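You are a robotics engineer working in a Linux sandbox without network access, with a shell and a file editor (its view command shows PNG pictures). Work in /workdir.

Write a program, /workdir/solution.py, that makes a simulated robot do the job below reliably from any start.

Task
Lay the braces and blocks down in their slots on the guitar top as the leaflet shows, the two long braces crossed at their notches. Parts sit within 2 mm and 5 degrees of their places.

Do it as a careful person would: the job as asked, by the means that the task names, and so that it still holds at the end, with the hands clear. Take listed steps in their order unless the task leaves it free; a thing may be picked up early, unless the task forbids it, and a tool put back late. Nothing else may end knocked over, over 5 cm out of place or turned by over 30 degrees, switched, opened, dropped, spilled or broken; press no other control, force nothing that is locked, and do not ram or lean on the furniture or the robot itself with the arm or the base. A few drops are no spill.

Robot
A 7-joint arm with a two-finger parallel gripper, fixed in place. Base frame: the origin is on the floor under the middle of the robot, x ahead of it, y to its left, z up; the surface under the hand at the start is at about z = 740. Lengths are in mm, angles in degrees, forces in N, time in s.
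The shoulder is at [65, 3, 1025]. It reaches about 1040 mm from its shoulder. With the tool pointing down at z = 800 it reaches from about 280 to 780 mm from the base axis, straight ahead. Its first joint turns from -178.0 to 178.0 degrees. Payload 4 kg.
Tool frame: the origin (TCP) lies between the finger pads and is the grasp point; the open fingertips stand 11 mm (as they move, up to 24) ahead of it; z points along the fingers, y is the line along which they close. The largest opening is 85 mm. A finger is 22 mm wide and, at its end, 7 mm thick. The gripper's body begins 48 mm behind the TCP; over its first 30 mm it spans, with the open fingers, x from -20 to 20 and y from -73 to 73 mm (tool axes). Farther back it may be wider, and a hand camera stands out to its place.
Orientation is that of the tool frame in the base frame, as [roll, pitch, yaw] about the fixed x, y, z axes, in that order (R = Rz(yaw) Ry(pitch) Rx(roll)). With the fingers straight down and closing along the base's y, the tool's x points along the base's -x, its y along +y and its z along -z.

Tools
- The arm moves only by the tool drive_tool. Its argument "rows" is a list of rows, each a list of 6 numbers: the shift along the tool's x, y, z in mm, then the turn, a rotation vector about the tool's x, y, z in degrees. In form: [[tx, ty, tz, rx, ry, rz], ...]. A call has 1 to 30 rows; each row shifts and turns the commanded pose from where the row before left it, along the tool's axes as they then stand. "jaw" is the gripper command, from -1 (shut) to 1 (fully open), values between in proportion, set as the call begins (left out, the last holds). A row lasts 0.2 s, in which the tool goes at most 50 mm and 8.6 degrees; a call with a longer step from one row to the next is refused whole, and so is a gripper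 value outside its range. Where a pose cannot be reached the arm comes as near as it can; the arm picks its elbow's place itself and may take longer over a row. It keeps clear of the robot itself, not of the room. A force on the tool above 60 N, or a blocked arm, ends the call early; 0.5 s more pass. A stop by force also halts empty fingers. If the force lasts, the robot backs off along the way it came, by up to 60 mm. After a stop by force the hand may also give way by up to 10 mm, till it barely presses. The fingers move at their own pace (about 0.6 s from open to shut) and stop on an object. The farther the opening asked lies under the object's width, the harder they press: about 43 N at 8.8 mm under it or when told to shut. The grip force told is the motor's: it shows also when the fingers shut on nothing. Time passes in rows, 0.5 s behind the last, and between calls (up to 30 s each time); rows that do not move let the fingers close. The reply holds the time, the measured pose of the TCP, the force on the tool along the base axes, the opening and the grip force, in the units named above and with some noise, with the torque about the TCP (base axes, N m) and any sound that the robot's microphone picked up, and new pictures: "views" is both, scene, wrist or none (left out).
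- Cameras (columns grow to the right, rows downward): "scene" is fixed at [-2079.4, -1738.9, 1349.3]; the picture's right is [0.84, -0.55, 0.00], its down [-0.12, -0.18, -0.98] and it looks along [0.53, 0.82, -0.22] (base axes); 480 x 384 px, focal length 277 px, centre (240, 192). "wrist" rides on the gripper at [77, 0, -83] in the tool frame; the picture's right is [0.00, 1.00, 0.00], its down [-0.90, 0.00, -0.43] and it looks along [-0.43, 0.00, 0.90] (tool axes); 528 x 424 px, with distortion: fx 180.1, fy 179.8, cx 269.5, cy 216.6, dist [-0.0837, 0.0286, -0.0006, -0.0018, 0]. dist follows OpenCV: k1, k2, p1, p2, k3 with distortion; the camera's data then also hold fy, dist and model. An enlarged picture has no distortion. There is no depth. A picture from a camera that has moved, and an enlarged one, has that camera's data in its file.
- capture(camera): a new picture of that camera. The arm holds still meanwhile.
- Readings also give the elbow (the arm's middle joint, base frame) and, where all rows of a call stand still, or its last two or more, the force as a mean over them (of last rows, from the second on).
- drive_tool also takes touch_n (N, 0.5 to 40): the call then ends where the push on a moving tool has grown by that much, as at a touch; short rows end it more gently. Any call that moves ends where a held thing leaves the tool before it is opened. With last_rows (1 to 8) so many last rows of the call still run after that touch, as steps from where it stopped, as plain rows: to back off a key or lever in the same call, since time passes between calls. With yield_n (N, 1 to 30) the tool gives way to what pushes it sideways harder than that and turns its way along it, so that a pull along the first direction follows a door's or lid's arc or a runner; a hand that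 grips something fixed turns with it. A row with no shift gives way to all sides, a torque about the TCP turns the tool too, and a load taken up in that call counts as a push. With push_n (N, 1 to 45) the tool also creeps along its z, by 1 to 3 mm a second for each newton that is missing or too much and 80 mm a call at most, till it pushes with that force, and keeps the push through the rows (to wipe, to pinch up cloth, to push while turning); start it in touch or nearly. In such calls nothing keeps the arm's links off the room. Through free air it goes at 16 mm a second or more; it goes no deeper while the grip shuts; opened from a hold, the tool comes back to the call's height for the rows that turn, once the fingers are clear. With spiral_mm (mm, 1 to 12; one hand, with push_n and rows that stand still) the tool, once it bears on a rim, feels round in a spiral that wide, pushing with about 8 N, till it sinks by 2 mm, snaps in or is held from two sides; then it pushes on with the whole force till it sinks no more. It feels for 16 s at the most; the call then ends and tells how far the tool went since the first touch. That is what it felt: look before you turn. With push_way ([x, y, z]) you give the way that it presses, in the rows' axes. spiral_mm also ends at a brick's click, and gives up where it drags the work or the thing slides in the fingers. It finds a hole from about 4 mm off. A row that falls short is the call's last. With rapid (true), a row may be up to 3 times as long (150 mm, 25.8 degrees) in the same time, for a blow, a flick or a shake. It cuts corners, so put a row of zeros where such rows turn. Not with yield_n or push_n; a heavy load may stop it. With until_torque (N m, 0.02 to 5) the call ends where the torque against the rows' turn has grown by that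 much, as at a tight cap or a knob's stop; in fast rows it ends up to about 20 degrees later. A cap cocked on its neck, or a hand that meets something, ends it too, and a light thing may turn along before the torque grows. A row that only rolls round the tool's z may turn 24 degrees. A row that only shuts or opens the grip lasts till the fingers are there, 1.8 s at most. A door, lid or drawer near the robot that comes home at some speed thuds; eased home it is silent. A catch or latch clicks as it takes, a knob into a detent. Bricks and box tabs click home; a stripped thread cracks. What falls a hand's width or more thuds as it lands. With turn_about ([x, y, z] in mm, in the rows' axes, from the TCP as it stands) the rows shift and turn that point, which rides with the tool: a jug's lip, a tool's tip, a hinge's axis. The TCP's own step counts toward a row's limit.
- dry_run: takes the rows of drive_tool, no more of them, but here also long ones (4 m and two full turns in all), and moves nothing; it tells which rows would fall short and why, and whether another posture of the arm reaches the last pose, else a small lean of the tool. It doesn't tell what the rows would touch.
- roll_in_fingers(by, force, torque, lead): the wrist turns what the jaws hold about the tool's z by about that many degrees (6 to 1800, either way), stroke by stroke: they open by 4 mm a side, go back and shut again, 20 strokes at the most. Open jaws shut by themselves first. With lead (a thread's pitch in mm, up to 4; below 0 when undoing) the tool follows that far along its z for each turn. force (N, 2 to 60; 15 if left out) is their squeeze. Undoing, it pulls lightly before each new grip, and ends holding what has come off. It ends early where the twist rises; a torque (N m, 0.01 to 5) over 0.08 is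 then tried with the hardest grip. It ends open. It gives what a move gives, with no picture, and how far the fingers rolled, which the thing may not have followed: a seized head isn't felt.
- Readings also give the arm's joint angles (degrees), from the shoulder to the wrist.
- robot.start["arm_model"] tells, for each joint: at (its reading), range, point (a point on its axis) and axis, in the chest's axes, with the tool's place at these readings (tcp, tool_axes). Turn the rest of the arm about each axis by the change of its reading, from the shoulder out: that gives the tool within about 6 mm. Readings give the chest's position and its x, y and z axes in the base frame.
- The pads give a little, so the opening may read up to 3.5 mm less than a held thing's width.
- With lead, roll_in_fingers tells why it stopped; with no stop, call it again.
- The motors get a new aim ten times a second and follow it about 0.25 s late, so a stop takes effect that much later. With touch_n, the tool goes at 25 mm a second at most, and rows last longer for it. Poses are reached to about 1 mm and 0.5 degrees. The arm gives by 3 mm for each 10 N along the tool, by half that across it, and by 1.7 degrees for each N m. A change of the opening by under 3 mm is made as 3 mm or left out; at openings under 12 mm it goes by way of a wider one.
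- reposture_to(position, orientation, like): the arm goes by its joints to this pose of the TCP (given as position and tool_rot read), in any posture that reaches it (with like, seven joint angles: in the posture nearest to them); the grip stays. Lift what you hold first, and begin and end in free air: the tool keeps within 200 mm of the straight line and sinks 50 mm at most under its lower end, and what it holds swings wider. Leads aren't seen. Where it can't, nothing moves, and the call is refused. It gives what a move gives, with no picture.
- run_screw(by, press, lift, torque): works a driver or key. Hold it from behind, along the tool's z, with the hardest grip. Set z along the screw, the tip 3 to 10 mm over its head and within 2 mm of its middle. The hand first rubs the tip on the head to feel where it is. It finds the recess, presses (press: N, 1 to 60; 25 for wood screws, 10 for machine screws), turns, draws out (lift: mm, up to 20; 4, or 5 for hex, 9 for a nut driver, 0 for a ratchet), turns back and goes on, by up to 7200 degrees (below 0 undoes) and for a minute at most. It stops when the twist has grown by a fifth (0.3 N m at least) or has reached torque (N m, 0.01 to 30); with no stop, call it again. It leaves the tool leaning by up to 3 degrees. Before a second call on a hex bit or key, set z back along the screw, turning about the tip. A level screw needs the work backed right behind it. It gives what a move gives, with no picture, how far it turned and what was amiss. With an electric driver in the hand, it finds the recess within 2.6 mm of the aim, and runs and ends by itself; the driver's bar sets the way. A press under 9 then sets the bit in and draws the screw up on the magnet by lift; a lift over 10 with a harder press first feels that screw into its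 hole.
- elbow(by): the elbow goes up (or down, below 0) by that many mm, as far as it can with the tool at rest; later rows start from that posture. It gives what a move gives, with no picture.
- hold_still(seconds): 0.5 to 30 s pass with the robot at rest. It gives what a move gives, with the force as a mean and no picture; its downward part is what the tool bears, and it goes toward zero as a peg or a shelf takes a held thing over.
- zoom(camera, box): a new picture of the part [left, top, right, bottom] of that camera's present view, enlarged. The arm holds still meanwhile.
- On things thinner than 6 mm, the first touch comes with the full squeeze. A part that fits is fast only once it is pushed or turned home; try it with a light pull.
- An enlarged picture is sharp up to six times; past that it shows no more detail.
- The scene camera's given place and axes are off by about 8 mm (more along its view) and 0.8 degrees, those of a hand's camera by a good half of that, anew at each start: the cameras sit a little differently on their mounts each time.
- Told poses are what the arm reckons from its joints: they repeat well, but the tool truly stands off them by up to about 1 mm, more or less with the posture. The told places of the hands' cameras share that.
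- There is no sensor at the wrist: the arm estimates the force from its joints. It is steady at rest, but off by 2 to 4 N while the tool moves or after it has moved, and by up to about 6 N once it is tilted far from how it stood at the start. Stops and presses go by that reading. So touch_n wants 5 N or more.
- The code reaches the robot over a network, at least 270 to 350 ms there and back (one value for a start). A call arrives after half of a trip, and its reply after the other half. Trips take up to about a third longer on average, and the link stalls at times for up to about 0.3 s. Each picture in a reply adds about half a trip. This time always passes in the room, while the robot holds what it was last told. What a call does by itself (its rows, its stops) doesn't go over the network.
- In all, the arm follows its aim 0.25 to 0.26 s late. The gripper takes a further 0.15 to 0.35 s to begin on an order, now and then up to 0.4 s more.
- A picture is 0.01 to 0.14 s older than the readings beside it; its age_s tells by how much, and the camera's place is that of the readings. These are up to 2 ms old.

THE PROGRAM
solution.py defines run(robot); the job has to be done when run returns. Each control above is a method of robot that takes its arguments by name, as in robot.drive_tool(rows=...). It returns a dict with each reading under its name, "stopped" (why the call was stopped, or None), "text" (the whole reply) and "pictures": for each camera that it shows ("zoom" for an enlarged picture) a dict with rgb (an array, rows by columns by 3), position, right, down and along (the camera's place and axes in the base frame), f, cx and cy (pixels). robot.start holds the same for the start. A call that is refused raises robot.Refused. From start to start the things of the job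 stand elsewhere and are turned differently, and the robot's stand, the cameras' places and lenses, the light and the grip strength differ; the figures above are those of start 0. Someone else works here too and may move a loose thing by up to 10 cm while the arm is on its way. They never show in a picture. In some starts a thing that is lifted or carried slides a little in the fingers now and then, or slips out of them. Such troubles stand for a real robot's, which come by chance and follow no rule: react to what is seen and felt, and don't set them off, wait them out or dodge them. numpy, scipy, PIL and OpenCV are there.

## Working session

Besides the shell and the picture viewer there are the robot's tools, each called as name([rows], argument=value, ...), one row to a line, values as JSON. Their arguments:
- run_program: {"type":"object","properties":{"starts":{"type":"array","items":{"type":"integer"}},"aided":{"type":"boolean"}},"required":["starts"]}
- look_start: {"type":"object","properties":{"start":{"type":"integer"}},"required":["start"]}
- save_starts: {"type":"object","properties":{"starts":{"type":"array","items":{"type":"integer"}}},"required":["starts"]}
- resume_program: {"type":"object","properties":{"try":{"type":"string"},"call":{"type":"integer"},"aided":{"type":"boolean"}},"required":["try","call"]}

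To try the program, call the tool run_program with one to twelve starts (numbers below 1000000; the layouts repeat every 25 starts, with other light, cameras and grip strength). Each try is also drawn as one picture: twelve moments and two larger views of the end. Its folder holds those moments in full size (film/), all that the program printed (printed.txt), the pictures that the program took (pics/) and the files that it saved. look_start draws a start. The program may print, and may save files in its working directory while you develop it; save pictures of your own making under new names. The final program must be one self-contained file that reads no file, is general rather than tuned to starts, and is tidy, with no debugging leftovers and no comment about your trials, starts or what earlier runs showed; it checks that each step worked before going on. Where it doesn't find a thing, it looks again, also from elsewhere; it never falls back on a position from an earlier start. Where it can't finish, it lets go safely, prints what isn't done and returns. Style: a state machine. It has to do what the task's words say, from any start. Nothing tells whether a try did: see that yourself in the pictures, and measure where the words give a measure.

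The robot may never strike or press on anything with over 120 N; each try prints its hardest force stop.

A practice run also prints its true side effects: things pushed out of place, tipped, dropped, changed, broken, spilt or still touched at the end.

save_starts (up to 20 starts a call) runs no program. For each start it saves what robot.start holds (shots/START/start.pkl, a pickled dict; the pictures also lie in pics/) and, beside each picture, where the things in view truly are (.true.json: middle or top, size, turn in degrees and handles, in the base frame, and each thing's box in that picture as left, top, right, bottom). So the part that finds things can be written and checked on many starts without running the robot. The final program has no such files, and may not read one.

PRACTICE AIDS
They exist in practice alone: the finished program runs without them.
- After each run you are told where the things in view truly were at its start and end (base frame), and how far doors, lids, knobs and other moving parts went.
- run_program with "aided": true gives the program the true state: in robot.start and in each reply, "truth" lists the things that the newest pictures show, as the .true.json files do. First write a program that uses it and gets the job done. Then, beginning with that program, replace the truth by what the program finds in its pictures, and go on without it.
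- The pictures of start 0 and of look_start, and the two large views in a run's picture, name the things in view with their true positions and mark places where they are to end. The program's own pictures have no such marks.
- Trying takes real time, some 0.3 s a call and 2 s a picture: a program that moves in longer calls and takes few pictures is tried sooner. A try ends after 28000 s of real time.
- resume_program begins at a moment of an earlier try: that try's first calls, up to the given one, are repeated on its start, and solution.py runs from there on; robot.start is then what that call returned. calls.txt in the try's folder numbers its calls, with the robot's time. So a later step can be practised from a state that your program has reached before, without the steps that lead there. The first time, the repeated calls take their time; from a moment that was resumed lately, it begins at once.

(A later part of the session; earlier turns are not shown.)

```bash
cd /workdir/dev; cat p4_scene.py
```

```text
# ------------------------------------------------------------------ what lies on the bench
CELL = 1.5
GRID = np.stack(np.meshgrid(np.arange(-330, 620, CELL), np.arange(-760, 760, CELL), indexing="ij"), -1)


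class Part:
    """A brace or block.  `doubt` names what is still to be looked at: its stance or its notch."""

    def __init__(self, kind, T, doubt=None):
        self.kind, self.pose, self.doubt = kind, T, doubt

    @property
    def shape(self):
        return SHAPES[self.kind]

    @property
    def middle(self):
        return apply(self.pose, (0, 0, self.shape.height / 2))

    @property
    def level(self):
        return np.abs(self.pose[2, :3]).max() > 0.995

    def solid(self):
        return apply(self.pose, self.shape.vertices)


def bare_bench(view):
    """The pixels that show the green bench."""
    green = (view.woodiness < -0.06) & (view.blueness < -0.02) & (view.brightness > 20)
    level = np.median(view.woodiness[green]) if green.mean() > 0.02 else -0.16
    return (view.woodiness < 0.25 * level + 0.01) & (view.woodiness < -0.02) & (view.blueness < 0)


def sound_hole(wider, height):
    x, y, radius = SOUND_HOLE
    return np.array([apply(pose((x, y, height), angle), (radius + wider, 0, 0)) for angle in range(0, 360, 10)])


@functools.lru_cache(maxsize=None)
def plain_map(own_slot):
    """The distance from the board's wood on a grid of millimetres round the board's middle."""
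    plain = np.ones((600, 600), np.uint8)
    polygons = [(BOARD_BOX[[0, 2, 6, 4]] * 1.02, 0), (MAT_POLYGON * 0.985, 1), (sound_hole(0, MAT_TOP), 0)]
    polygons += [(slot_outline(slot), 0) for slot in range(len(SLOTS)) if slot != own_slot]
    for points, value in polygons:
        cv2.fillPoly(plain, [np.rint((points[:, 1::-1] + 300) * 16).astype(np.int32)], value, cv2.LINE_8, 4)
    return cv2.distanceTransform(plain, cv2.DIST_L2, 3)


def match_footprint(worth, size):
    """The best place for a rectangle on a map of worths: score, cell, angle and the cells under it."""
    rows, cols = worth.shape
    spread, best = int(np.hypot(*size) / 2) + 1, (-np.inf, (0, 0), 0.0)
    if size[0] > 1.8 * np.hypot(rows, cols):
        return (*best, np.zeros(worth.shape, bool))

    def footprint(along_rows, along_cols, angle):
        offsets = np.stack(np.meshgrid(along_rows, along_cols, indexing="ij"), -1)
        return (np.abs(offsets @ pose(yaw=angle)[:2, :2]) <= size / 2).all(-1)

    steps = np.arange(-spread, spread + 1)
    for angle in np.arange(0, 180, min(10.0, 200 / size[0])):
        model = footprint(steps, steps, angle).astype(np.float32)
        match = cv2.filter2D(worth, -1, model * size.prod() / model.sum(), borderType=cv2.BORDER_CONSTANT)
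        _, score, _, (col, row) = cv2.minMaxLoc(cv2.blur(match, (3, 3)))
        best = max(best, (score, (row, col), angle))
    score, (row, col), angle = best
    return (*best, footprint(np.arange(rows) - row, np.arange(cols) - col, angle))


def poses_in_lump(shape, points):
    """Rough poses of a part that fills about the space of these points."""
    middle = points.mean(0)
    if shape.length > 3 * max(shape.width, shape.height):
        axis = np.linalg.eigh(np.cov(points.T))[1][:, -1]
        middle = middle + axis * np.percentile((points - middle) @ axis, [2, 98]).mean()
        yaw, pitch = np.degrees([np.arctan2(axis[1], axis[0]), -np.arcsin(axis[2])])
        angles = [(yaw, pitch, roll) for roll in range(0, 360 if shape.scalloped else 180, 45)]
    else:
        angles = [(yaw, *tilt) for yaw in range(0, 180, 30) for tilt in ((0, 0), (0, 45), (0, 90), (0, 135), (90, 0))]
    return [pose(middle, *turn) @ pose((0, 0, -shape.height / 2)) for turn in angles]


class Scene:
    """The board and its hue, the bench's bounds in the board frame, the leaflet and the parts."""

    def __init__(self, board):
        self.board, self.level = board, board[2, 3]
        self.bounds = self.leaflet = self.rest = self.hue = None
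        self.loose, self.laid = [], {}

    def parts(self, *without):
        return [p for p in self.loose + list(self.laid.values()) if p not in without]

    def missing(self):
        """The kinds of which a part is neither laid nor known on the bench; long braces count alike."""
        def tally(kinds):
            return collections.Counter(LOWER if kind == UPPER else kind for kind in kinds)

        return sorted(tally(slot[0] for slot in SLOTS) - tally(part.kind for part in self.parts()))

    def fixtures(self):
        solids = [apply(self.board, BOARD_BOX)]
        solids += [apply(self.board, np.vstack([bout, bout * (1, 1, 0)])) for bout in MAT_BOUTS]
        solids += [] if self.leaflet is None else [apply(self.leaflet, LEAFLET)]
        return solids

    def rest_bars(self):
        return [] if self.rest is None else [apply(self.rest, bar) for bar in REST_BARS]

    def covered(self, view, *without, margin=2.0):
        """The pixels that the fingers, the plate's rest or known parts take up."""
        mask = view.paint([] if PLATE in self.missing() else self.rest_bars(), grow=2)
        for part in without:
            mask &= ~view.paint_part(part.kind, part.pose)
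        mask |= view.fingers(margin)
        for part in self.parts(*without):
            if view.faces(part.solid()):
                mask |= view.paint_part(part.kind, part.pose, grow=2)
        return mask

    def off_bench(self, view, solids):
        """The pixels that show these solids, or what lies beyond the bench."""
        mask = view.paint([solid for solid in solids if view.faces(solid)], grow=2)
        at = apply(inv(self.board), view.on_level(self.level))[:, :2]
        return mask | ~((at > self.bounds[0] + 5) & (at < self.bounds[1] - 3)).all(1).reshape(mask.shape)

    def on_board(self, points):
        return (np.abs(apply(inv(self.board), points)[..., :2] - (0, BOARD_SHIFT)) < np.array(BOARD_HALF) - 3).all(-1).any()

    def on_bench(self, points, margin):
        return (apply(inv(self.board), points)[:, :2] > self.bounds[0] + margin).all()

    def lies_flat(self, part):
        """Whether the part lies on the bench with one of its faces."""
        return part.level and part.solid()[:, 2].min() < self.level + 2

    def pale(self, view):
        """The pixels that may look like light wood: the guitar top's, and the board's edge."""
        def flat(polygons, grow=0):
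            return view.paint(faces=[apply(self.board, polygon) for polygon in polygons], grow=grow)

        low = BOARD_TOP / MAT_TOP
        edge = flat([MAT_POLYGON * (1.075, 1.04, height) for height in (low, 1)], 2)
        edge &= ~flat([MAT_POLYGON * (0.985, 0.99, 1)])
        edge |= view.paint(self.fixtures()[:1], grow=3) & ~flat([BOARD_BOX[[1, 3, 7, 5]] * (0.975, 0.985, 1)])
        hole = flat([sound_hole(1.5, MAT_TOP)], 1) & ~(flat([sound_hole(-6, BOARD_TOP)]) & flat([sound_hole(-6, MAT_TOP)]))
        return edge | hole | flat([slot_outline(slot, SLOT_PLAY, SLOT_DEPTH) for slot in range(len(SLOTS))], 1)

    def plain(self, points, own_slot=None):
        """How far points at the mat's height keep off any wood of the board, in mm."""
        cells = np.rint(apply(inv(self.board), points)[:, :2] + 300).astype(int).clip(0, 599)
        return plain_map(own_slot)[cells[:, 0], cells[:, 1]]

    def wooden(self, view, own_slot=None):
        """The pixels in which wood of the board may show, against which a part does not stand out."""
        return (self.plain(view.on_level(self.level + MAT_TOP), own_slot) < 1.5).reshape(view.warm.shape)

    # -------------------------------------------------------------- the fixed things
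    def votes(self, views, masks, height, cells=GRID):
        """For each cell of the grid at this height, how many views have it in their masks."""
        points = apply(self.board, np.dstack([cells, np.full(cells.shape[:2], height)]))
        counts = np.zeros((len(masks[0]),) + cells.shape[:2], np.uint8)
        for view, own in zip(views, masks):
            pixels = view.project(points).astype(np.float32)
            for count, mask in zip(counts, own):
                count += cv2.remap(mask.astype(np.uint8), pixels, None, cv2.INTER_NEAREST)
        return counts

    def map_bench(self, views):
        """Find the board's hue, the bench's edges and the leaflet."""
        self.hue = np.median(np.concatenate([
            view.hue[view.paint(self.fixtures()[:1]) & ~view.paint(self.fixtures()[1:3], grow=4) & ~view.fingers()]
            for view in views]))
        masks = [(bare_bench(view) & ~view.fingers(), ~view.fingers()) for view in views]
        green, seen = self.votes(views, masks, 0.0)
        bare = cv2.morphologyEx((green > 0).astype(np.uint8), cv2.MORPH_OPEN, np.ones((7, 7), np.uint8)) > 0
        spans = [np.flatnonzero(bare.sum(1 - axis) > 60)[[0, -1]] for axis in (0, 1)]
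        self.bounds = np.array([GRID[i, j] for i, j in zip(*spans)])
        within = ((GRID > self.bounds[0]) & (GRID < self.bounds[1])).all(-1) & (GRID[..., 0] > BOARD_HALF[0] + 5)
        taken = np.where(within & (seen > 0), np.where(bare, -1.0, 1.0), 0.0).astype(np.float32)
        size, best = int(560 / CELL), (0.0, None)
        local = (np.stack(np.meshgrid(*[np.arange(size)] * 2, indexing="ij"), -1) - size // 2) * CELL
        for angle in np.arange(-30, 30.1, 1.0):
            x, y = np.moveaxis(local @ pose(yaw=angle)[:2, :2], -1, 0)
            depth = np.minimum(x + LEAFLET_HALF[0], LEAFLET_HALF[1] - np.abs(y))
            model = (np.sign(depth) * (np.abs(depth) < 20) * (x < 40)).astype(np.float32)
            match = cv2.filter2D(taken, -1, model, borderType=cv2.BORDER_CONSTANT) / np.abs(model).sum()
            _, score, _, (col, row) = cv2.minMaxLoc(match)
            if score > max(best[0], 0.5):
                best = score, self.board @ pose((*GRID[row, col], 0), angle)
        self.leaflet = best[1]

    # -------------------------------------------------------------- the parts
    def evidence(self, view, *without):
        """The view, where it can tell nothing, where it shows wood and where the bare bench."""
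        unknown = self.covered(view, *without) | self.off_bench(view, self.fixtures())
        bare = bare_bench(view)
        return view, unknown, ~unknown & ~bare & (view.warm > 0), ~unknown & bare

    def evidence_by_hue(self, view, dark, *without):
        """The like for a dark or a light part that may lie anywhere, also on the template."""
        brown = view.paint(self.fixtures()[:1], grow=3) & ~view.paint(faces=[apply(self.board, MAT_POLYGON)])
        brown |= view.paint([apply(self.board, sound_hole(1.5, MAT_TOP))], grow=1)
        tinted = view.hue > self.hue + 0.07 * brown if dark else view.hue < self.hue - 0.06
        tinted = ndimage.binary_opening(tinted & (view.yellow > 0.08 * view.brightness + 3) & ~bare_bench(view), np.ones((3, 3)))
        hidden = self.covered(view, *without) | self.off_bench(view, self.fixtures()[3:] + self.rest_bars())
        unknown = hidden if dark else hidden | self.pale(view)
        return view.showing(tinted), unknown, tinted & ~unknown, ~ndimage.binary_dilation(tinted) & ~hidden

    def settled(self, kind, T):
        """T, raised as far as the part would else be sunk into the mat."""
        points = apply(T, SHAPES[kind].points)
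        within = (np.abs(apply(inv(self.board), points)[:, :2]) < BOARD_HALF).all(1)
        lowest = points[within & (self.plain(points) > 2), 2].min(initial=np.inf)
        return raised(T, np.clip(self.level + MAT_TOP - lowest, 0, 3))

    def rested(self, kind, T):
        """Whether a part at T is the bridge plate on its rest."""
        return kind == PLATE and T[2, 3] > self.level + 5 and T[2, 2] > 0.995 and not self.on_board(T[:3, 3])

    def judge(self, evidence, kind, T, reaches=(5, 3, 1.5), askew=False):
        """Fit a loose part: its pose, the area of wood that it explains, and its truth (0 to 1)."""
        shape = SHAPES[kind]
        evidence = [e for e in evidence if e[0].inside(e[0].project(apply(T, shape.points[::9]))).any()]
        on_rest = self.rested(kind, T) and PLATE in self.missing()

        def bars(view, T):
            return view.paint([apply(raised(T, -REST_HEIGHT), bar) for bar in REST_BARS] if on_rest else [])

        up = np.abs(T[2, :3]) > 0.8
        sights = [(view, unknown | bars(view, T) & ~view.paint_part(kind, T)) for view, unknown, _, _ in evidence]
        T, share = fit_part(sights, kind, T, np.where(np.r_[~up, up] | askew, 8, FIXED), reaches)
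        right = wrong = 0.0
        points = apply(T, (shape.points[::3] - (0, 0, shape.height / 2)) * 0.8 + (0, 0, shape.height / 2))
        seen = np.zeros(len(points), bool)
        for view, _, wood, bare in evidence:
            mask = view.paint_part(kind, T) | bars(view, T)
            area = (np.linalg.norm(T[:3, 3] - view.eye) / view.focal[0]) ** 2
            right, wrong = right + area * (mask & wood).sum(), wrong + area * (mask & bare).sum()
            seen |= view.inside(view.project(points)) & view.lookup(wood, view.project(points))
        borne = (apply(inv(self.board), points)[:, :2] > self.bounds[0] + 4).all(1).mean() > 0.6
        worth = (right - wrong) * (0.5 + share) * (0.6 + 0.4 * seen.mean())
        return T, worth * borne, min(share + 0.3, 1.0) * right / (right + wrong + 1e-6) * borne

    def restings(self, fallen):
        """The ways in which the missing parts may rest: kind, pose over the bench, size."""
        for kind in self.missing():
            shape, turns = SHAPES[kind], [np.eye(4)]
            if fallen:
                turns += [pose(roll=roll) for roll in ((90, -90, 180) if shape.scalloped else (90,))]
                turns += [pose(pitch=90)] if "block" in kind else []
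            for turn in turns:
                low, high = np.sort(apply(turn, shape.corners[[0, -1]]), 0)
                yield kind, shifted(turn, -np.r_[(low + high)[:2] / 2, low[2]]), high - low
            if kind == PLATE:
                yield kind, pose((0, 0, REST_HEIGHT)), shape.size + (0, 0, REST_HEIGHT)

    def guesses(self, views, masks, window, patch, fallen, floor=0.0):
        """The parts and poses whose footprints fit into a patch of the grid at this height, the fullest first."""
        cells, found = GRID[window], []
        wood, bare, dark = self.votes(views, masks, floor + 3.0, cells)
        for kind, resting, size in self.restings(fallen):
            clear = bare + (0 if SHAPES[kind].scalloped else self.votes(views, masks, floor + size[2] - 2, cells)[1])
            worth = np.where(clear > 0, -1.0, 1.0 * patch).astype(np.float32)
            score, cell, angle, under = match_footprint(worth, size[:2] / CELL)
            is_dark = dark[under].sum() > 0.4 * wood[under].sum()
            if score > 0.35 * size[:2].prod() / CELL ** 2 and is_dark == SHAPES[kind].dark:
                found.append((score, kind, self.board @ pose((*cells[cell], floor), angle) @ resting))
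        found.sort(key=lambda guess: -guess[0])
        return [(kind, T) for score, kind, T in found if score > 0.3 * found[0][0]]

    def drop_moved(self, views):
        """Forget the loose parts whose places these views show without them."""
        for part in list(self.loose):
            points = apply(part.pose, part.shape.points[::5])
            showing = [view for view in views if view.faces(points) and view.inside(view.project(points), 8).mean() > 0.3]
            evidence = [self.evidence(view, part) for view in showing]
            if any((~view.lookup(unknown, view.project(points))).mean() > 0.3 for view, unknown, _, _ in evidence):
                T, _, truth = self.judge(evidence, part.kind, part.pose, reaches=(2, 1.5))
                if truth < 0.75 or np.linalg.norm(T[:3, 3] - part.pose[:3, 3]) > 3:
                    self.loose.remove(part)

    def find_parts(self, views, fallen, close=False):
        """Add the missing parts that explain the wood in these views.  They may have `fallen` over."""
        while self.missing():
            evidence, fits = [self.evidence(view) for view in views], []
            masks = [(wood, cv2.erode(bare.astype(np.uint8), np.ones((2, 2), np.uint8)), wood & (view.hue > self.hue))
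                     for view, _, wood, bare in evidence]
            wood, bare, _ = self.votes(views, masks, 3.0)
            _, labels, stats, _ = cv2.connectedComponentsWithStats(((wood > 0) & (bare == 0)).astype(np.uint8))
            for label in np.flatnonzero(stats[1:, 4] * CELL ** 2 > 80) + 1:
                left, top, width, height = stats[label, :4]
                window = np.s_[max(top - 8, 0):top + height + 8, max(left - 8, 0):left + width + 8]
                fits += self.best_fit(evidence, self.guesses(views, masks, window, labels[window] == label, fallen), fallen)
            if not fits:
                break
            for kind, T, _, _ in sorted(fits, key=lambda fit: -fit[3]):
                if kind in self.missing():
                    self.add(kind, T, "stance" if fallen and not close else None)

    def best_fit(self, evidence, guesses, fallen):
        """The fit that explains most, as a list of one or none.  A fallen part may lean on something."""
        fits = sorted(((kind, *self.judge(evidence, kind, T)) for kind, T in guesses), key=lambda fit: -fit[2])
        if fallen and fits and fits[0][3] < (0.8 if fits[0][0] == PLATE else 0.95):
            for kind, T, _, _ in fits[:3]:
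                T, area, truth = self.judge(evidence, kind, T, (6, 4, 3, 1.5), askew=True)
                if -2 < apply(T, SHAPES[kind].vertices)[:, 2].min() - self.level < 20:
                    fits.append((kind, T, area / 1.15, truth))
        return sorted((fit for fit in fits if fit[3] > 0.7), key=lambda fit: -fit[2])[:1]

    def add(self, kind, T, doubt):
        if T[2, 2] < 0 and not SHAPES[kind].scalloped:
            T = T @ pose((0, 0, SHAPES[kind].height), roll=180)
        self.loose.append(Part(kind, T, doubt or ("notch" if kind == LOWER and T[2, 2] > 0.995 else None)))
        if self.rested(kind, T) and (self.rest is None or np.linalg.norm(self.rest[:2, 3] - T[:2, 3]) > 25):
            self.rest = pose((*T[:2, 3], self.level), heading(T))

    # -------------------------------------------------------------- parts that have gone astray
    def hull(self, evidence, heights, cells, least):
        """The points, and their labels, of lumps that `least` views show as wood and none as bare."""
        masks = [(wood, bare) for _, _, wood, bare in evidence]
        counts = np.array([self.votes([e[0] for e in evidence], masks, height, cells) for height in heights])
        solid = (counts[:, 0] >= least) & (counts[:, 1] == 0)
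        layer, row, col = np.nonzero(solid)
        labels = ndimage.label(solid, np.ones((3, 3, 3)))[0][solid]
        return np.c_[cells[row, col], np.asarray(heights)[layer]], labels

    def traces(self, views):
        """Where these views show wood of a missing part's colour: that colour and a place, the plainest first."""
        found = []
        for dark in {SHAPES[kind].dark for kind in self.missing()}:
            points, labels = self.hull([self.evidence_by_hue(view, dark) for view in views], range(3, 46, 6), GRID, 3)
            found += [(size, dark, apply(self.board, points[labels == label].mean(0)))
                      for label, size in enumerate(np.bincount(labels)) if size > 12]
        return [(dark, place) for _, dark, place in sorted(found, key=lambda trace: -trace[0])]

    def stray_guesses(self, evidence, dark, place, kinds):
        """Rough poses for parts of these kinds, from the lumps of wood round a place and from their footprints."""
        reach = max(0.75 * SHAPES[kind].length + 25 for kind in kinds)
        middle = apply(inv(self.board), place)[:2] - GRID[0, 0]
        low, high = np.clip((middle + [[-reach], [reach]]) / CELL, 0, None).astype(int)
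        window, views = np.s_[low[0]:high[0] + 1, low[1]:high[1] + 1], [e[0] for e in evidence]
        masks = [(wood, bare, wood & dark) for _, _, wood, bare in evidence]
        patch = self.votes(views, masks, MAT_TOP + 3, GRID[window])[0] > 0
        guesses = self.guesses(views, masks, window, patch, True, MAT_TOP)
        points, labels = self.hull(evidence, np.arange(1, 90, 2.0), GRID[window], 2)
        sizes = np.bincount(labels, minlength=1)
        if sizes.max() > 30:
            big = sizes[labels] > 0.15 * sizes.max()
            points, labels = apply(self.board, points[big]), labels[big]
            nearest = labels == labels[np.linalg.norm(points - place, axis=1).argmin()]
            lumps = [points] if nearest.all() else [points, points[nearest]]
            guesses += [(kind, T) for kind in kinds for lump in lumps for T in poses_in_lump(SHAPES[kind], lump)]
        return guesses

    def find_stray(self, views, dark, place, guesses, least=0.7):
        """Add the missing part that lies, in whatever pose, at this place, if it fits that well at `least`."""
        kinds = [kind for kind in self.missing() if SHAPES[kind].dark == dark]
        evidence = [self.evidence_by_hue(view, dark) for view in views]
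        guesses = guesses + self.stray_guesses(evidence, dark, place, kinds)
        fits = [(kind, *self.judge(evidence, kind, T, (9, 6, 4), askew=True)) for kind, T in guesses if kind in kinds]
        fits = [(kind, *self.judge(evidence, kind, T, (4, 3, 2, 1.5), askew=True))
                for kind, T, _, _ in sorted(fits, key=lambda fit: -fit[2])[:6]]
        log('   strays', [(k[:5], round(a), round(float(t), 2)) for k, _, a, t in fits])
        fits = [fit for fit in fits if fit[3] > least and fit[2] > 0.3 * SHAPES[fit[0]].size[:2].prod()]
        if fits:
            kind, T, _, _ = max(fits, key=lambda fit: fit[2])
            aside = np.linalg.norm((T[:3, 3] - place)[:2]) > 30
            self.add(kind, self.settled(kind, T), "stance" if aside else None)
```

```bash
cd /workdir/dev; cat p5_plan.py
```

```text
# ------------------------------------------------------------------ room for the hand
ABOVE, HOVER, MOST_LEAN = 70.0, 32.0, 68.0
ROLL_FROM, ROLL_ROOM, ROLL_GRIP, PINNING = 31.0, 82.0, 1.5, (6.0, 3.0)
PAD = np.array([(x, 0, -z) for x in np.arange(-10.5, 11) for z in np.arange(0.25, 24, 0.5)])


def skin(points, step):
    """Points about `step` apart on the hull of these points."""
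    found = []
    for a, b, c in points[ConvexHull(points).simplices]:
        count = int(max(np.linalg.norm(b - a), np.linalg.norm(c - a), np.linalg.norm(c - b)) / step) + 1
        weights = np.array([(i, j, count - i - j) for i in range(count + 1) for j in range(count + 1 - i)])
        found.append(weights @ np.array([a, b, c]) / count)
    found = np.vstack([points] + found)
    return np.vstack([points, found[np.unique(np.floor(found / step), axis=0, return_index=True)[1]]])


@functools.lru_cache(maxsize=None)
def hand_points(opening):
    body, *fingers = finger_solids(opening)
    housing = [corners((-42, -45, -330), (42, 45, -78)), corners((40, -45, -125), (102, 45, -68))]
    return np.vstack([skin(solid, step) for solid, step in
                      zip([body] + fingers + housing, (10, 3, 4, 6, 3, 4, 6, 25, 12))])


class Room:
    """The scene's solids, for asking how far points keep off them."""

    def __init__(self, scene, *without, mat=True):
        self.scene = scene
        solids = [s for i, s in enumerate(scene.fixtures()) if mat or i not in (1, 2)]
        solids += scene.rest_bars() + [part.solid() for part in scene.parts(*without)]
        self.solids = [(s.min(0) - 30, s.max(0) + 30, np.unique(ConvexHull(s).equations.round(5), axis=0))
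                       for s in solids]
        self.to_board = inv(scene.board)

    def clearance(self, points):
        """The least distance to a solid or a wall, 30 at the most."""
        least = min(30.0, *(self.scene.bounds[1] - apply(self.to_board, points)[:, :2].max(0)))
        lowest, highest = points.min(0), points.max(0)
        for low, high, planes in self.solids:
            if (lowest < high).all() and (highest > low).all():
                near = points[((points > low) & (points < high)).all(1)]
                least = (near @ planes[:, :3].T + planes[:, 3]).max(1).min(initial=least)
        return least

    def around_hand(self, T, opening):
        return self.clearance(apply(T, hand_points(round(opening))))


# ------------------------------------------------------------------ ways to take and lay a part
# `lean` and `roll` are those of the hand as it sets the part down.
Grasp = collections.namedtuple("Grasp", "tool opening width lean roll purpose")
Stroke = collections.namedtuple("Stroke", "start end arc result")
LAY, MOVE, TURN = "lay in its slot", "move into the open", "turn onto its foot"


def seatings(kind, T):
    """The poses in which a part of this kind is as good as at T."""
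    shape = SHAPES[kind]
    step = 360 if kind in (LOWER, UPPER) else 90 if shape.length == shape.width else 180
    return [T @ pose(yaw=turn) for turn in range(0, 360, step)]


def stance(part):
    """A frame under the part's middle with z upwards, and the part's axes along its x, y and z."""
    turn = part.pose[:3, :3]
    up = int(np.abs(turn[2]).argmax())
    axes = [axis for axis in range(3) if axis != up] + [up]
    frame = np.eye(4)
    frame[:3, 0], frame[:3, 2] = turn[:, axes[0]], turn[:, up] * np.sign(turn[2, up])
    frame[:3, 1] = np.cross(frame[:3, 2], frame[:3, 0])
    frame[:3, 3] = part.middle - frame[:3, 2] * part.shape.size[up] / 2
    return frame, axes


def cross_section(part, frame):
    """The frame moved under the part's cross-section there, its width, and the height of its lower shoulder."""
    points = apply(inv(frame) @ part.pose, part.shape.points)
    _, y, z = points[np.abs(points[:, 0]) < np.abs(points[:, 0]).min() + 5].T
    middle = (y.min() + y.max()) / 2
    top = min(z[y <= middle].max(), z[y >= middle].max())
    return frame @ pose((0, middle, z.min())), np.ptp(y), top - z.min()


def rights(part, frame):
    """Whether a quarter turn that brings the frame's x upwards gets the part nearer to its foot."""
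    before, after = part.pose[2, 2], frame[:3, 0] @ part.pose[:3, 2]
    return after > before + 0.5 if part.shape.scalloped else abs(after) > 0.5


def within(zone, points):
    """Whether any of the points lies in the box whose half axes are those of the frame `zone`."""
    return (np.abs(apply(inv(zone), points)) < 1).all(1).any()


def needs_rolling(part):
    """Whether it is one of the longer braces and lies on its side."""
    return part.shape.scalloped and part.shape.length > 70 and abs(part.pose[2, 1]) > 0.95


class Planner:
    """Chooses grasps, ways and places that the arm reaches and that touch nothing."""

    def __init__(self, arm, scene):
        self.arm, self.scene = arm, scene
        self.failed, self.kept_free = [], None

    def workable(self, T):
        return self.arm.reaches(T, 1) and self.arm.reaches(raised(T, ABOVE), 1)

    def laying(self, part, held, seat, width, room=None):
        """The best seat for a part that is held so, with its cost; None if the hand does not fit."""
        room, options = room or Room(self.scene, part, mat=False), []
        for T in seatings(part.kind, seat):
            tool = T @ inv(held)
            lowest = apply(tool, hand_points(round(width)))[:, 2].min() - self.scene.level
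            if tool[2, 2] < -0.85 and lowest > SLOT_FLOOR + 0.4 and self.workable(tool):
                gap = room.around_hand(tool, width + RELEASE)
                if gap > 0.5:
                    spin = self.arm.joints(tool)[2]
                    options.append((3 * max(0, 3.5 - gap) + max(0, MAT_TOP - lowest) + (spin / 110) ** 2, T))
        return min(options, key=lambda option: option[0], default=None)

    def holds(self, part, purpose, daring):
        """Ways to hold the part, as (cost, frame, width, top, tips' height, lean, roll, skew)."""
        frame, axes = stance(part)
        frame = pose((*part.middle[:2], part.solid()[:, 2].min()), heading(frame))
        shape, height = part.shape, part.shape.size[axes[2]]
        for turn in (0, 180, 90, 270):
            along, across = axes[:2] if turn % 180 == 0 else axes[1::-1]
            span, width = shape.size[[along, across]]
            if width > 70 or (shape.scalloped and axes[2] == 2 and across == 0):
                continue
            best, best_lean, reach, side = 0.0, 0, max(span / 2 - 8, 5), frame @ pose(yaw=turn)
            if purpose == LAY:
                lows = {max(SLOT_DEPTH + 0.7, height - d) if height > 5 else 1.0
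                        for d in (min(0.62 * height, 19), 0.42 * height, 4.0)}
                best, reach = 42.0 if span > 250 else 0.0, 25 if span > 100 else 0.15 * span
                tilts = [(lean, 0, 0) for lean in (0, 6, -6, 12, -12, 18, 24)
                         if abs(lean) < 2.2 * height and (across == 1 or span == width)]
            elif purpose == TURN:
                lows, best, best_lean, reach = {max(1.0, height - 20)}, max(0.0, 9.5 - span / 2), MOST_LEAN - 90, 1
                tilts = [(lean, 0, 0) for lean in (0, -11, -22) if rights(part, side)
                         and -lean < 3.5 * (height - 7) + 1 and MOST_LEAN - lean > np.degrees(np.arctan2(span, height)) + 10]
            else:
                reach = max(shape.rise[0, 0] - FINGER_HALF, 1) if shape.scalloped and across == 2 else reach
                tilts = list(itertools.product((0, 10, -10, 20, -20, 30, 40), (0, 7, -7, 14, -14), (0, 20, -20, 35, -35)))
                tilts = tilts if daring else [(0, 0, 0), (10, 0, 0), (-10, 0, 0)]
            for offset in best + reach * np.array([0, 0.3, -0.3, 0.6, -0.6, 1, -1]):
                at, top = side @ pose((offset, 0, 0)), height if axes[2] != 2 or along else shape.top(offset)
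                if purpose == MOVE:
                    at, width, top = cross_section(part, at)
                    over_mat = self.scene.level + MAT_TOP + 1.0 - at[2, 3]
                    lows = {max(1.0, low) for low in (top - 22, 0.45 * top, top - 4, over_mat) if low < top - 1.5}
                for low, (lean, roll, skew) in itertools.product(lows, tilts):
                    overlap = top - low - (width + 11) * abs(np.sin(np.radians(roll)))
                    if overlap > (2.5 if purpose != MOVE or roll else 1.5 if daring else 2.9 + abs(lean) / 10):
                        cost = (3 * abs(offset - best) / reach + 5 * (low - min(lows)) / height + 12 * max(0, 2.5 - overlap)
                                + ((lean - best_lean) / 10) ** 2 + (roll / 4) ** 2 + (skew / 9) ** 2)
                        yield cost, at, width, top, low, lean, roll, skew

    def grasp(self, part, purpose, seat=None, daring=False):
        """The cost of the best grasp for this purpose, and the grasp; None if there is no room for one.

        Slanting and shallow grasps are for `daring` moves, and for parts that do not lie flat on the bench.
        """
        room, at_slot, best = Room(self.scene, part), Room(self.scene, part, mat=False), (np.inf, None)
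        holds = self.holds(part, purpose, daring or not self.scene.lies_flat(part))
        for cost, frame, width, top, low, lean, roll, skew in sorted(holds, key=lambda hold: hold[0]):
            if cost >= best[0]:
                break
            tool = hand((0, 0, 0), skew, lean, roll) @ pose((0, 0, -tip_length(width)))
            if not self.arm.reaches(frame @ raised(tool, low), -15):
                continue
            span = width / np.cos(np.radians(skew)) + 2 * FINGER_HALF * abs(np.tan(np.radians(skew)))
            for play in (6.0, 3.5, 2.0):
                opening = max(span + 2 * play, 12.0)
                lowest = min(apply(tool, hand_points(round(o)))[:, 2].min() for o in (width, min(opening, 85)))
                T = raised(tool, low - lowest)
                pad = apply(T, PAD + (0, 0, tip_length(width)))
                T = frame @ shifted(T, -np.r_[pad[pad[:, 2] < top].mean(0)[:2], 0])
                fits = opening <= 85 and apply(T, hand_points(round(width)))[:, 2].min() > self.scene.level + 0.5
                gap = room.around_hand(T, opening) if fits and self.workable(T) else -1
                gap = min(gap, room.around_hand(T, width) + 1) if gap > 0.7 and purpose == MOVE else gap
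                total = cost + 2.5 * max(0, 4 - gap) + (6 - play) + (self.arm.joints(T)[2] / 110) ** 2
                total += 8 * sum(np.linalg.norm((T - other)[:3] * (30, 0, 30, 1)) < 8 for other in self.failed)
                if gap > 0.7 and total < best[0]:
                    laying = self.laying(part, inv(T) @ part.pose, seat, width, at_slot) if purpose == LAY else (0,)
                    if laying is not None and total + laying[0] < best[0]:
                        best = total + laying[0], Grasp(T, opening, width, MOST_LEAN if purpose == TURN else lean, roll / 2, purpose)
        return best

    def hover(self, part, held, seat):
        """The hand's pose beside the slot in which the camera has the part against plain ground."""
        room, options = Room(self.scene, part), []
        seen = part.shape.points[apply(held, part.shape.points)[:, 0] > -FINGER_HALF]
        ahead = apply(held, seen)[:, 0]
        for along, side, aside in itertools.product((0, 8, -8, 16, -16), (1, -1), (10, 16, 22, 28)):
            T = raised(seat, HOVER) @ pose((along, side * (part.shape.width + aside), 0))
            tool, points = T @ inv(held), apply(T, seen)
            eye = apply(tool, CAMERA_PLACE)
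            behind = eye + (points - eye) * (self.scene.level + MAT_TOP - eye[2]) / (points[:, 2:] - eye[2])
            plain = np.minimum(self.scene.plain(behind), 5.0)
            if self.arm.reaches(tool) and room.clearance(points) > 8:
                worth = 2 * plain[ahead > ahead.max() - 2].mean() + plain.mean()
                options.append((worth - (abs(along) + aside) / 20, tool))
        return max(options, key=lambda option: option[0], default=(0, raised(seat, ABOVE) @ inv(held)))[1]

    def on_rim(self, part, held, seat, width):
        """Where the part is to rest on the mat first, a little aside."""
        level = raised(seat, SLOT_DEPTH)
        room = Room(self.scene, part, mat=False)

        def worth(T):
            gaps = room.around_hand(T @ inv(held), width), room.clearance(apply(raised(T, -0.2), part.shape.points))
            return min(*gaps, 2.5) - np.linalg.norm(T[:2, 3] - self.scene.board[:2, 3]) / 20

        return max((level @ pose((0, aside, 0)) for aside in (2.6, -2.6)), key=worth)

    def walls(self, lengths):
        """Frames at the foot of the board's side edges, that far from a corner, x pointing outwards."""
        return [self.scene.board @ pose((end * (BOARD_HALF[0] - length), BOARD_SHIFT + side * BOARD_HALF[1], 0), 90 * side)
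                for length, end, side in itertools.product(lengths, (1, -1), (1, -1))]

    def rolling_places(self, part):
        """The zones by the board in which the part may be rolled up, each with the loose parts in the way."""
        scene, half, found = self.scene, part.shape.length / 2, []
        room = Room(scene, *scene.loose)
        for wall in self.walls((45, 80, 115, 150)):
            line = apply(wall, np.linspace((ROLL_FROM, -half, 4), (ROLL_FROM, half, 4), 30))
            tools = [wall @ hand((x, 0, tip_length(0)), turn) for x, turn in ((ROLL_FROM + 26, 0), (ROLL_FROM, 90), (ROLL_FROM, -90))]
            if (scene.on_bench(line, 28) and room.clearance(line) > 23
                    and all(self.workable(T) and room.around_hand(T, 20) > 3 for T in tools)):
                zone = wall @ np.diag([ROLL_ROOM, half + 17, 1000, 1])
                found.append((zone, [p for p in scene.loose if p is not part and within(zone, apply(p.pose, p.shape.points))]))
        return sorted(found, key=lambda place: len(place[1]))

    def places(self, part, held, grasp):
        """The hand's poses, but for their height, for setting the part down, with margins; the best first."""
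        scene, here, options = self.scene, self.arm.tool, []
        lying = Part(part.kind, hand((0, 0, 0), 0, grasp.lean, grasp.roll) @ held)
        if needs_rolling(lying):
            facing = np.degrees(np.arctan2(lying.pose[1, 2], lying.pose[0, 2]))
            for zone in (zone for zone, in_the_way in self.rolling_places(part) if not in_the_way):
                tool = hand((0, 0, 0), heading(zone) - facing, grasp.lean, grasp.roll)
                yield shifted(tool, apply(zone, (ROLL_FROM / ROLL_ROOM, 0, 0)) - Part(part.kind, tool @ held).middle), 12
        for x, y, turn in itertools.product(range(-140, 400, 30), range(-540, 541, 30), range(-120, 121, 30)):
            tool = hand(apply(scene.board, (x, y, 0)), heading(scene.board) + turn, grasp.lean, grasp.roll)
            if 370 < np.linalg.norm((tool[:3, 3] - self.arm.shoulder)[:2]) < 660 and abs(y) > BOARD_HALF[1] + 30:
                outwards = (tool @ held)[:3, 2] @ scene.board[:3, 0]
                options.append((np.linalg.norm((tool - here)[:2, 3]) + abs(wrap(hand_angles(tool)[0] - hand_angles(here)[0]))
                                - 300 * outwards + 2 * max(0, abs(turn) - 90), tool))
        options.sort(key=lambda option: option[0])
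        for margin, (_, tool) in itertools.product((29, 15, 8), options):
            if self.kept_free is None or not within(self.kept_free, apply(tool @ held, part.shape.points[::3])):
                yield tool, margin

    def free_place(self, part, held, grasp, avoid):
        """The hand's pose for setting the part down: in the open, or by the board if it is to be rolled up."""
        room, scene = Room(self.scene, part), self.scene
        points = apply(held, part.shape.points[::3])
        solid = np.vstack([apply(held, part.shape.vertices), hand_points(round(grasp.width))])
        for tool, margin in self.places(part, held, grasp):
            tool = raised(tool, scene.level - apply(tool, solid)[:, 2].min())
            if (self.workable(tool) and all(np.linalg.norm((tool[:3, 3] - other)[:2]) > 70 for other in avoid)
                    and scene.on_bench(apply(tool, points), 25)
                    and room.clearance(apply(tool, points)) > margin
                    and room.around_hand(tool, min(grasp.width + RELEASE, 85)) > margin / 8
                    and self.route(raised(tool, 25), part, points) is not None):
                return tool
        return None

    def best_stroke(self, part, options):
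        """Of (worth, stroke) pairs, the best one that the shut hand has room for."""
        room, good = Room(self.scene, part), []
        for worth, stroke in options:
            gaps = [room.around_hand(T, 0) for T in stroke[:2]]
            if min(gaps) > 0.6 and all(self.workable(T) for T in stroke[:2]):
                good.append((worth + 3 * min(gaps[0], 5) - abs(self.arm.joints(stroke.start)[2]) / 100, stroke))
        return max(good, key=lambda option: option[0], default=(0, None))[1]

    def drag(self, part):
        """A pull on the part's top that brings it to where the fingers fit round it."""
        room, (frame, axes), steps = Room(self.scene, part), stance(part), []
        frame, width, _ = cross_section(part, pose(part.middle, heading(frame)))
        points = apply(raised(part.pose, 1.5), part.shape.points)
        local, length = apply(inv(frame) @ part.pose, part.shape.points), part.shape.size[axes[0]]
        grips = [frame @ hand((x * length, 0, tip_length(width) + 1.5), 0) for x in (0, 0.25, -0.25)]
        for angle, way in itertools.product(range(0, 360, 45), (14, 22, 32, 48, 70)):
            step = (frame @ pose(yaw=angle))[:3, 0] * way
            free = min(room.clearance(points + step * share) for share in (0.25, 0.5, 0.75, 1))
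            if self.scene.on_bench(points + step, 5) and free > min(room.clearance(points), 1) - 0.5:
                gap = max(room.around_hand(shifted(T, step), min(width + 10, 85)) - 2 * (T is not grips[0]) for T in grips)
                steps += [(3 * min(gap, 8) - way / 8, step)] if gap > 1 else []
        options = []
        for (worth, step), x, y, turn in itertools.product(sorted(steps, key=lambda option: -option[0])[:4],
                                                           (0, 0.2 * length, -0.2 * length), range(-9, 10, 2), range(0, 360, 90)):
            if abs(y) < width / 2 + 4:
                top, across = local[np.abs(local[:, 0] - x) < FINGER_HALF, 2].max(), step @ frame[:3, 1]
                behind = (FINGER_HALF if turn % 180 else FINGER_THICK) - y * np.sign(across) - width / 2
                may_topple = abs(across) > 1 and top > 1.3 * width and behind < 1.5
                start = frame @ hand((x, y, top + tip_length(0)), turn)
                options.append((worth - abs(x) / 8 - abs(y) - 20 * may_topple,
                                Stroke(start, raised(shifted(start, step), -3), [], shifted(part.pose, 0.8 * step))))
        return self.best_stroke(part, options)

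    def tipping(self, part):
        """A push that brings a fallen part nearer to its foot."""
        frame, axes = stance(part)
        width, height = part.shape.size[axes[1:]]
        strokes = self.rolling if width > height else self.toppling
        sides = [side for side in (frame @ pose(yaw=yaw) for yaw in (90, 270)) if rights(part, side)]
        return self.best_stroke(part, ((0, stroke) for side in sides for stroke in strokes(part, side, width, height)))

    def toppling(self, part, side, width, height):
        """Strokes that press on the far edge of a part that stands tall, and draw it over."""
        fallen = apply(side @ pose((-width / 2, 0, 0), pitch=-90) @ pose((width / 2, 0, 0)) @ inv(side), part.solid())
        swept = np.vstack([fallen - by * side[:3, 0] for by in (0, 8)])
        if Room(self.scene, part).clearance(skin(swept, 4) + (0, 0, 1)) > 2 and self.scene.on_bench(swept, 8):
            angles, hold = np.radians(np.arange(0, 49, 6)), min(3.0, width / 2)
            arc = [(hold * (cos - 1) - height * sin, 0, hold * sin + height * (cos - 1))
                   for sin, cos in zip(np.sin(angles), np.cos(angles))]
            for turn in (0, 180):
                start = side @ hand((hold - width / 2 - FINGER_HALF, 0, height + tip_length(0)), turn)
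                yield Stroke(start, raised(start, -1.5), np.array(arc) @ side[:3, :3].T, shifted(part.pose, -height * side[:3, 0]))

    def rolling(self, part, side, width, height):
        """Pushes from this side that pin a flat part to the board, lift it and roll it over the edge."""
        for wall in self.walls((BOARD_HALF[0],)):
            out, along, _ = apply(inv(wall), side[:3, 3])
            if wall[:3, 0] @ side[:3, 0] > 0.96 and -2 < out - width / 2 < 35 and abs(along) < BOARD_HALF[0] - 30:
                edge, angles = wall @ pose((0, along, 0)), np.radians(np.arange(0, 91, 15))
                near, high, tip = width - PINNING[0], width - PINNING[1], tip_length(0)
                way = [(near, 0, z) for z in np.linspace(ROLL_GRIP, BOARD_TOP, 4)[:-1]]
                way += [(near * cos, 0, BOARD_TOP + high * sin) for sin, cos in zip(np.sin(angles), np.cos(angles))]
                way += [(x, 0, BOARD_TOP + high) for x in (-3.5, -7)]
                upright = edge @ pose((-9, 0, BOARD_TOP), pitch=-90) @ pose((width / 2, 0, -height / 2)) @ inv(side)
                for turn in (0, 180):
                    yield Stroke(edge @ hand((out + width / 2 + FINGER_HALF + 8, 0, tip), turn),
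                                 edge @ hand((near + FINGER_HALF, 0, tip + ROLL_GRIP), turn),
                                 (np.array(way) - way[0]) @ edge[:3, :3].T, upright @ part.pose)

    def route(self, goal, carried=None, points=None, opening=None):
        """Goals that take the hand, and the points that it carries, up, across and down to `goal`."""
        room, here = Room(self.scene, carried), self.arm.tool
        body = np.vstack([hand_points(round(opening or self.arm.opening))] + ([] if points is None else [points]))

        def lifted(T, height):
            return raised(T, max(0.0, self.scene.level + height - apply(T, body)[:, 2].min()))

        def drawn_in(T, by):
            return shifted(T, -by * self.scene.board[:3, 0])

        best = (-np.inf, None)
        for back, height in itertools.product((0, 80, 160), (48, 66, 110)):
            ends = [lifted(here, height), lifted(goal, height)]
            vias = [drawn_in(T, min(back, max(0.0, apply(room.to_board, T[:3, 3])[0]))) for T in ends]
            goals = [ends[0]] + (vias if back else []) + [ends[1]]
            poses = self.arm.path(goals[1:], 22.0, goals[0], 4.0)
            if all(self.arm.reaches(T, -6) for T in poses):
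                gap = min(room.clearance(apply(T, body)) for T in poses)
                if gap > best[0]:
                    best = gap, goals + [goal]
                if gap > 14:
                    break
        at_ends = min(room.clearance(apply(lifted(T, 48), body)) for T in (here, goal))
        return best[1] if best[0] > np.clip(at_ends - 1.5, 0, 3) else None
```

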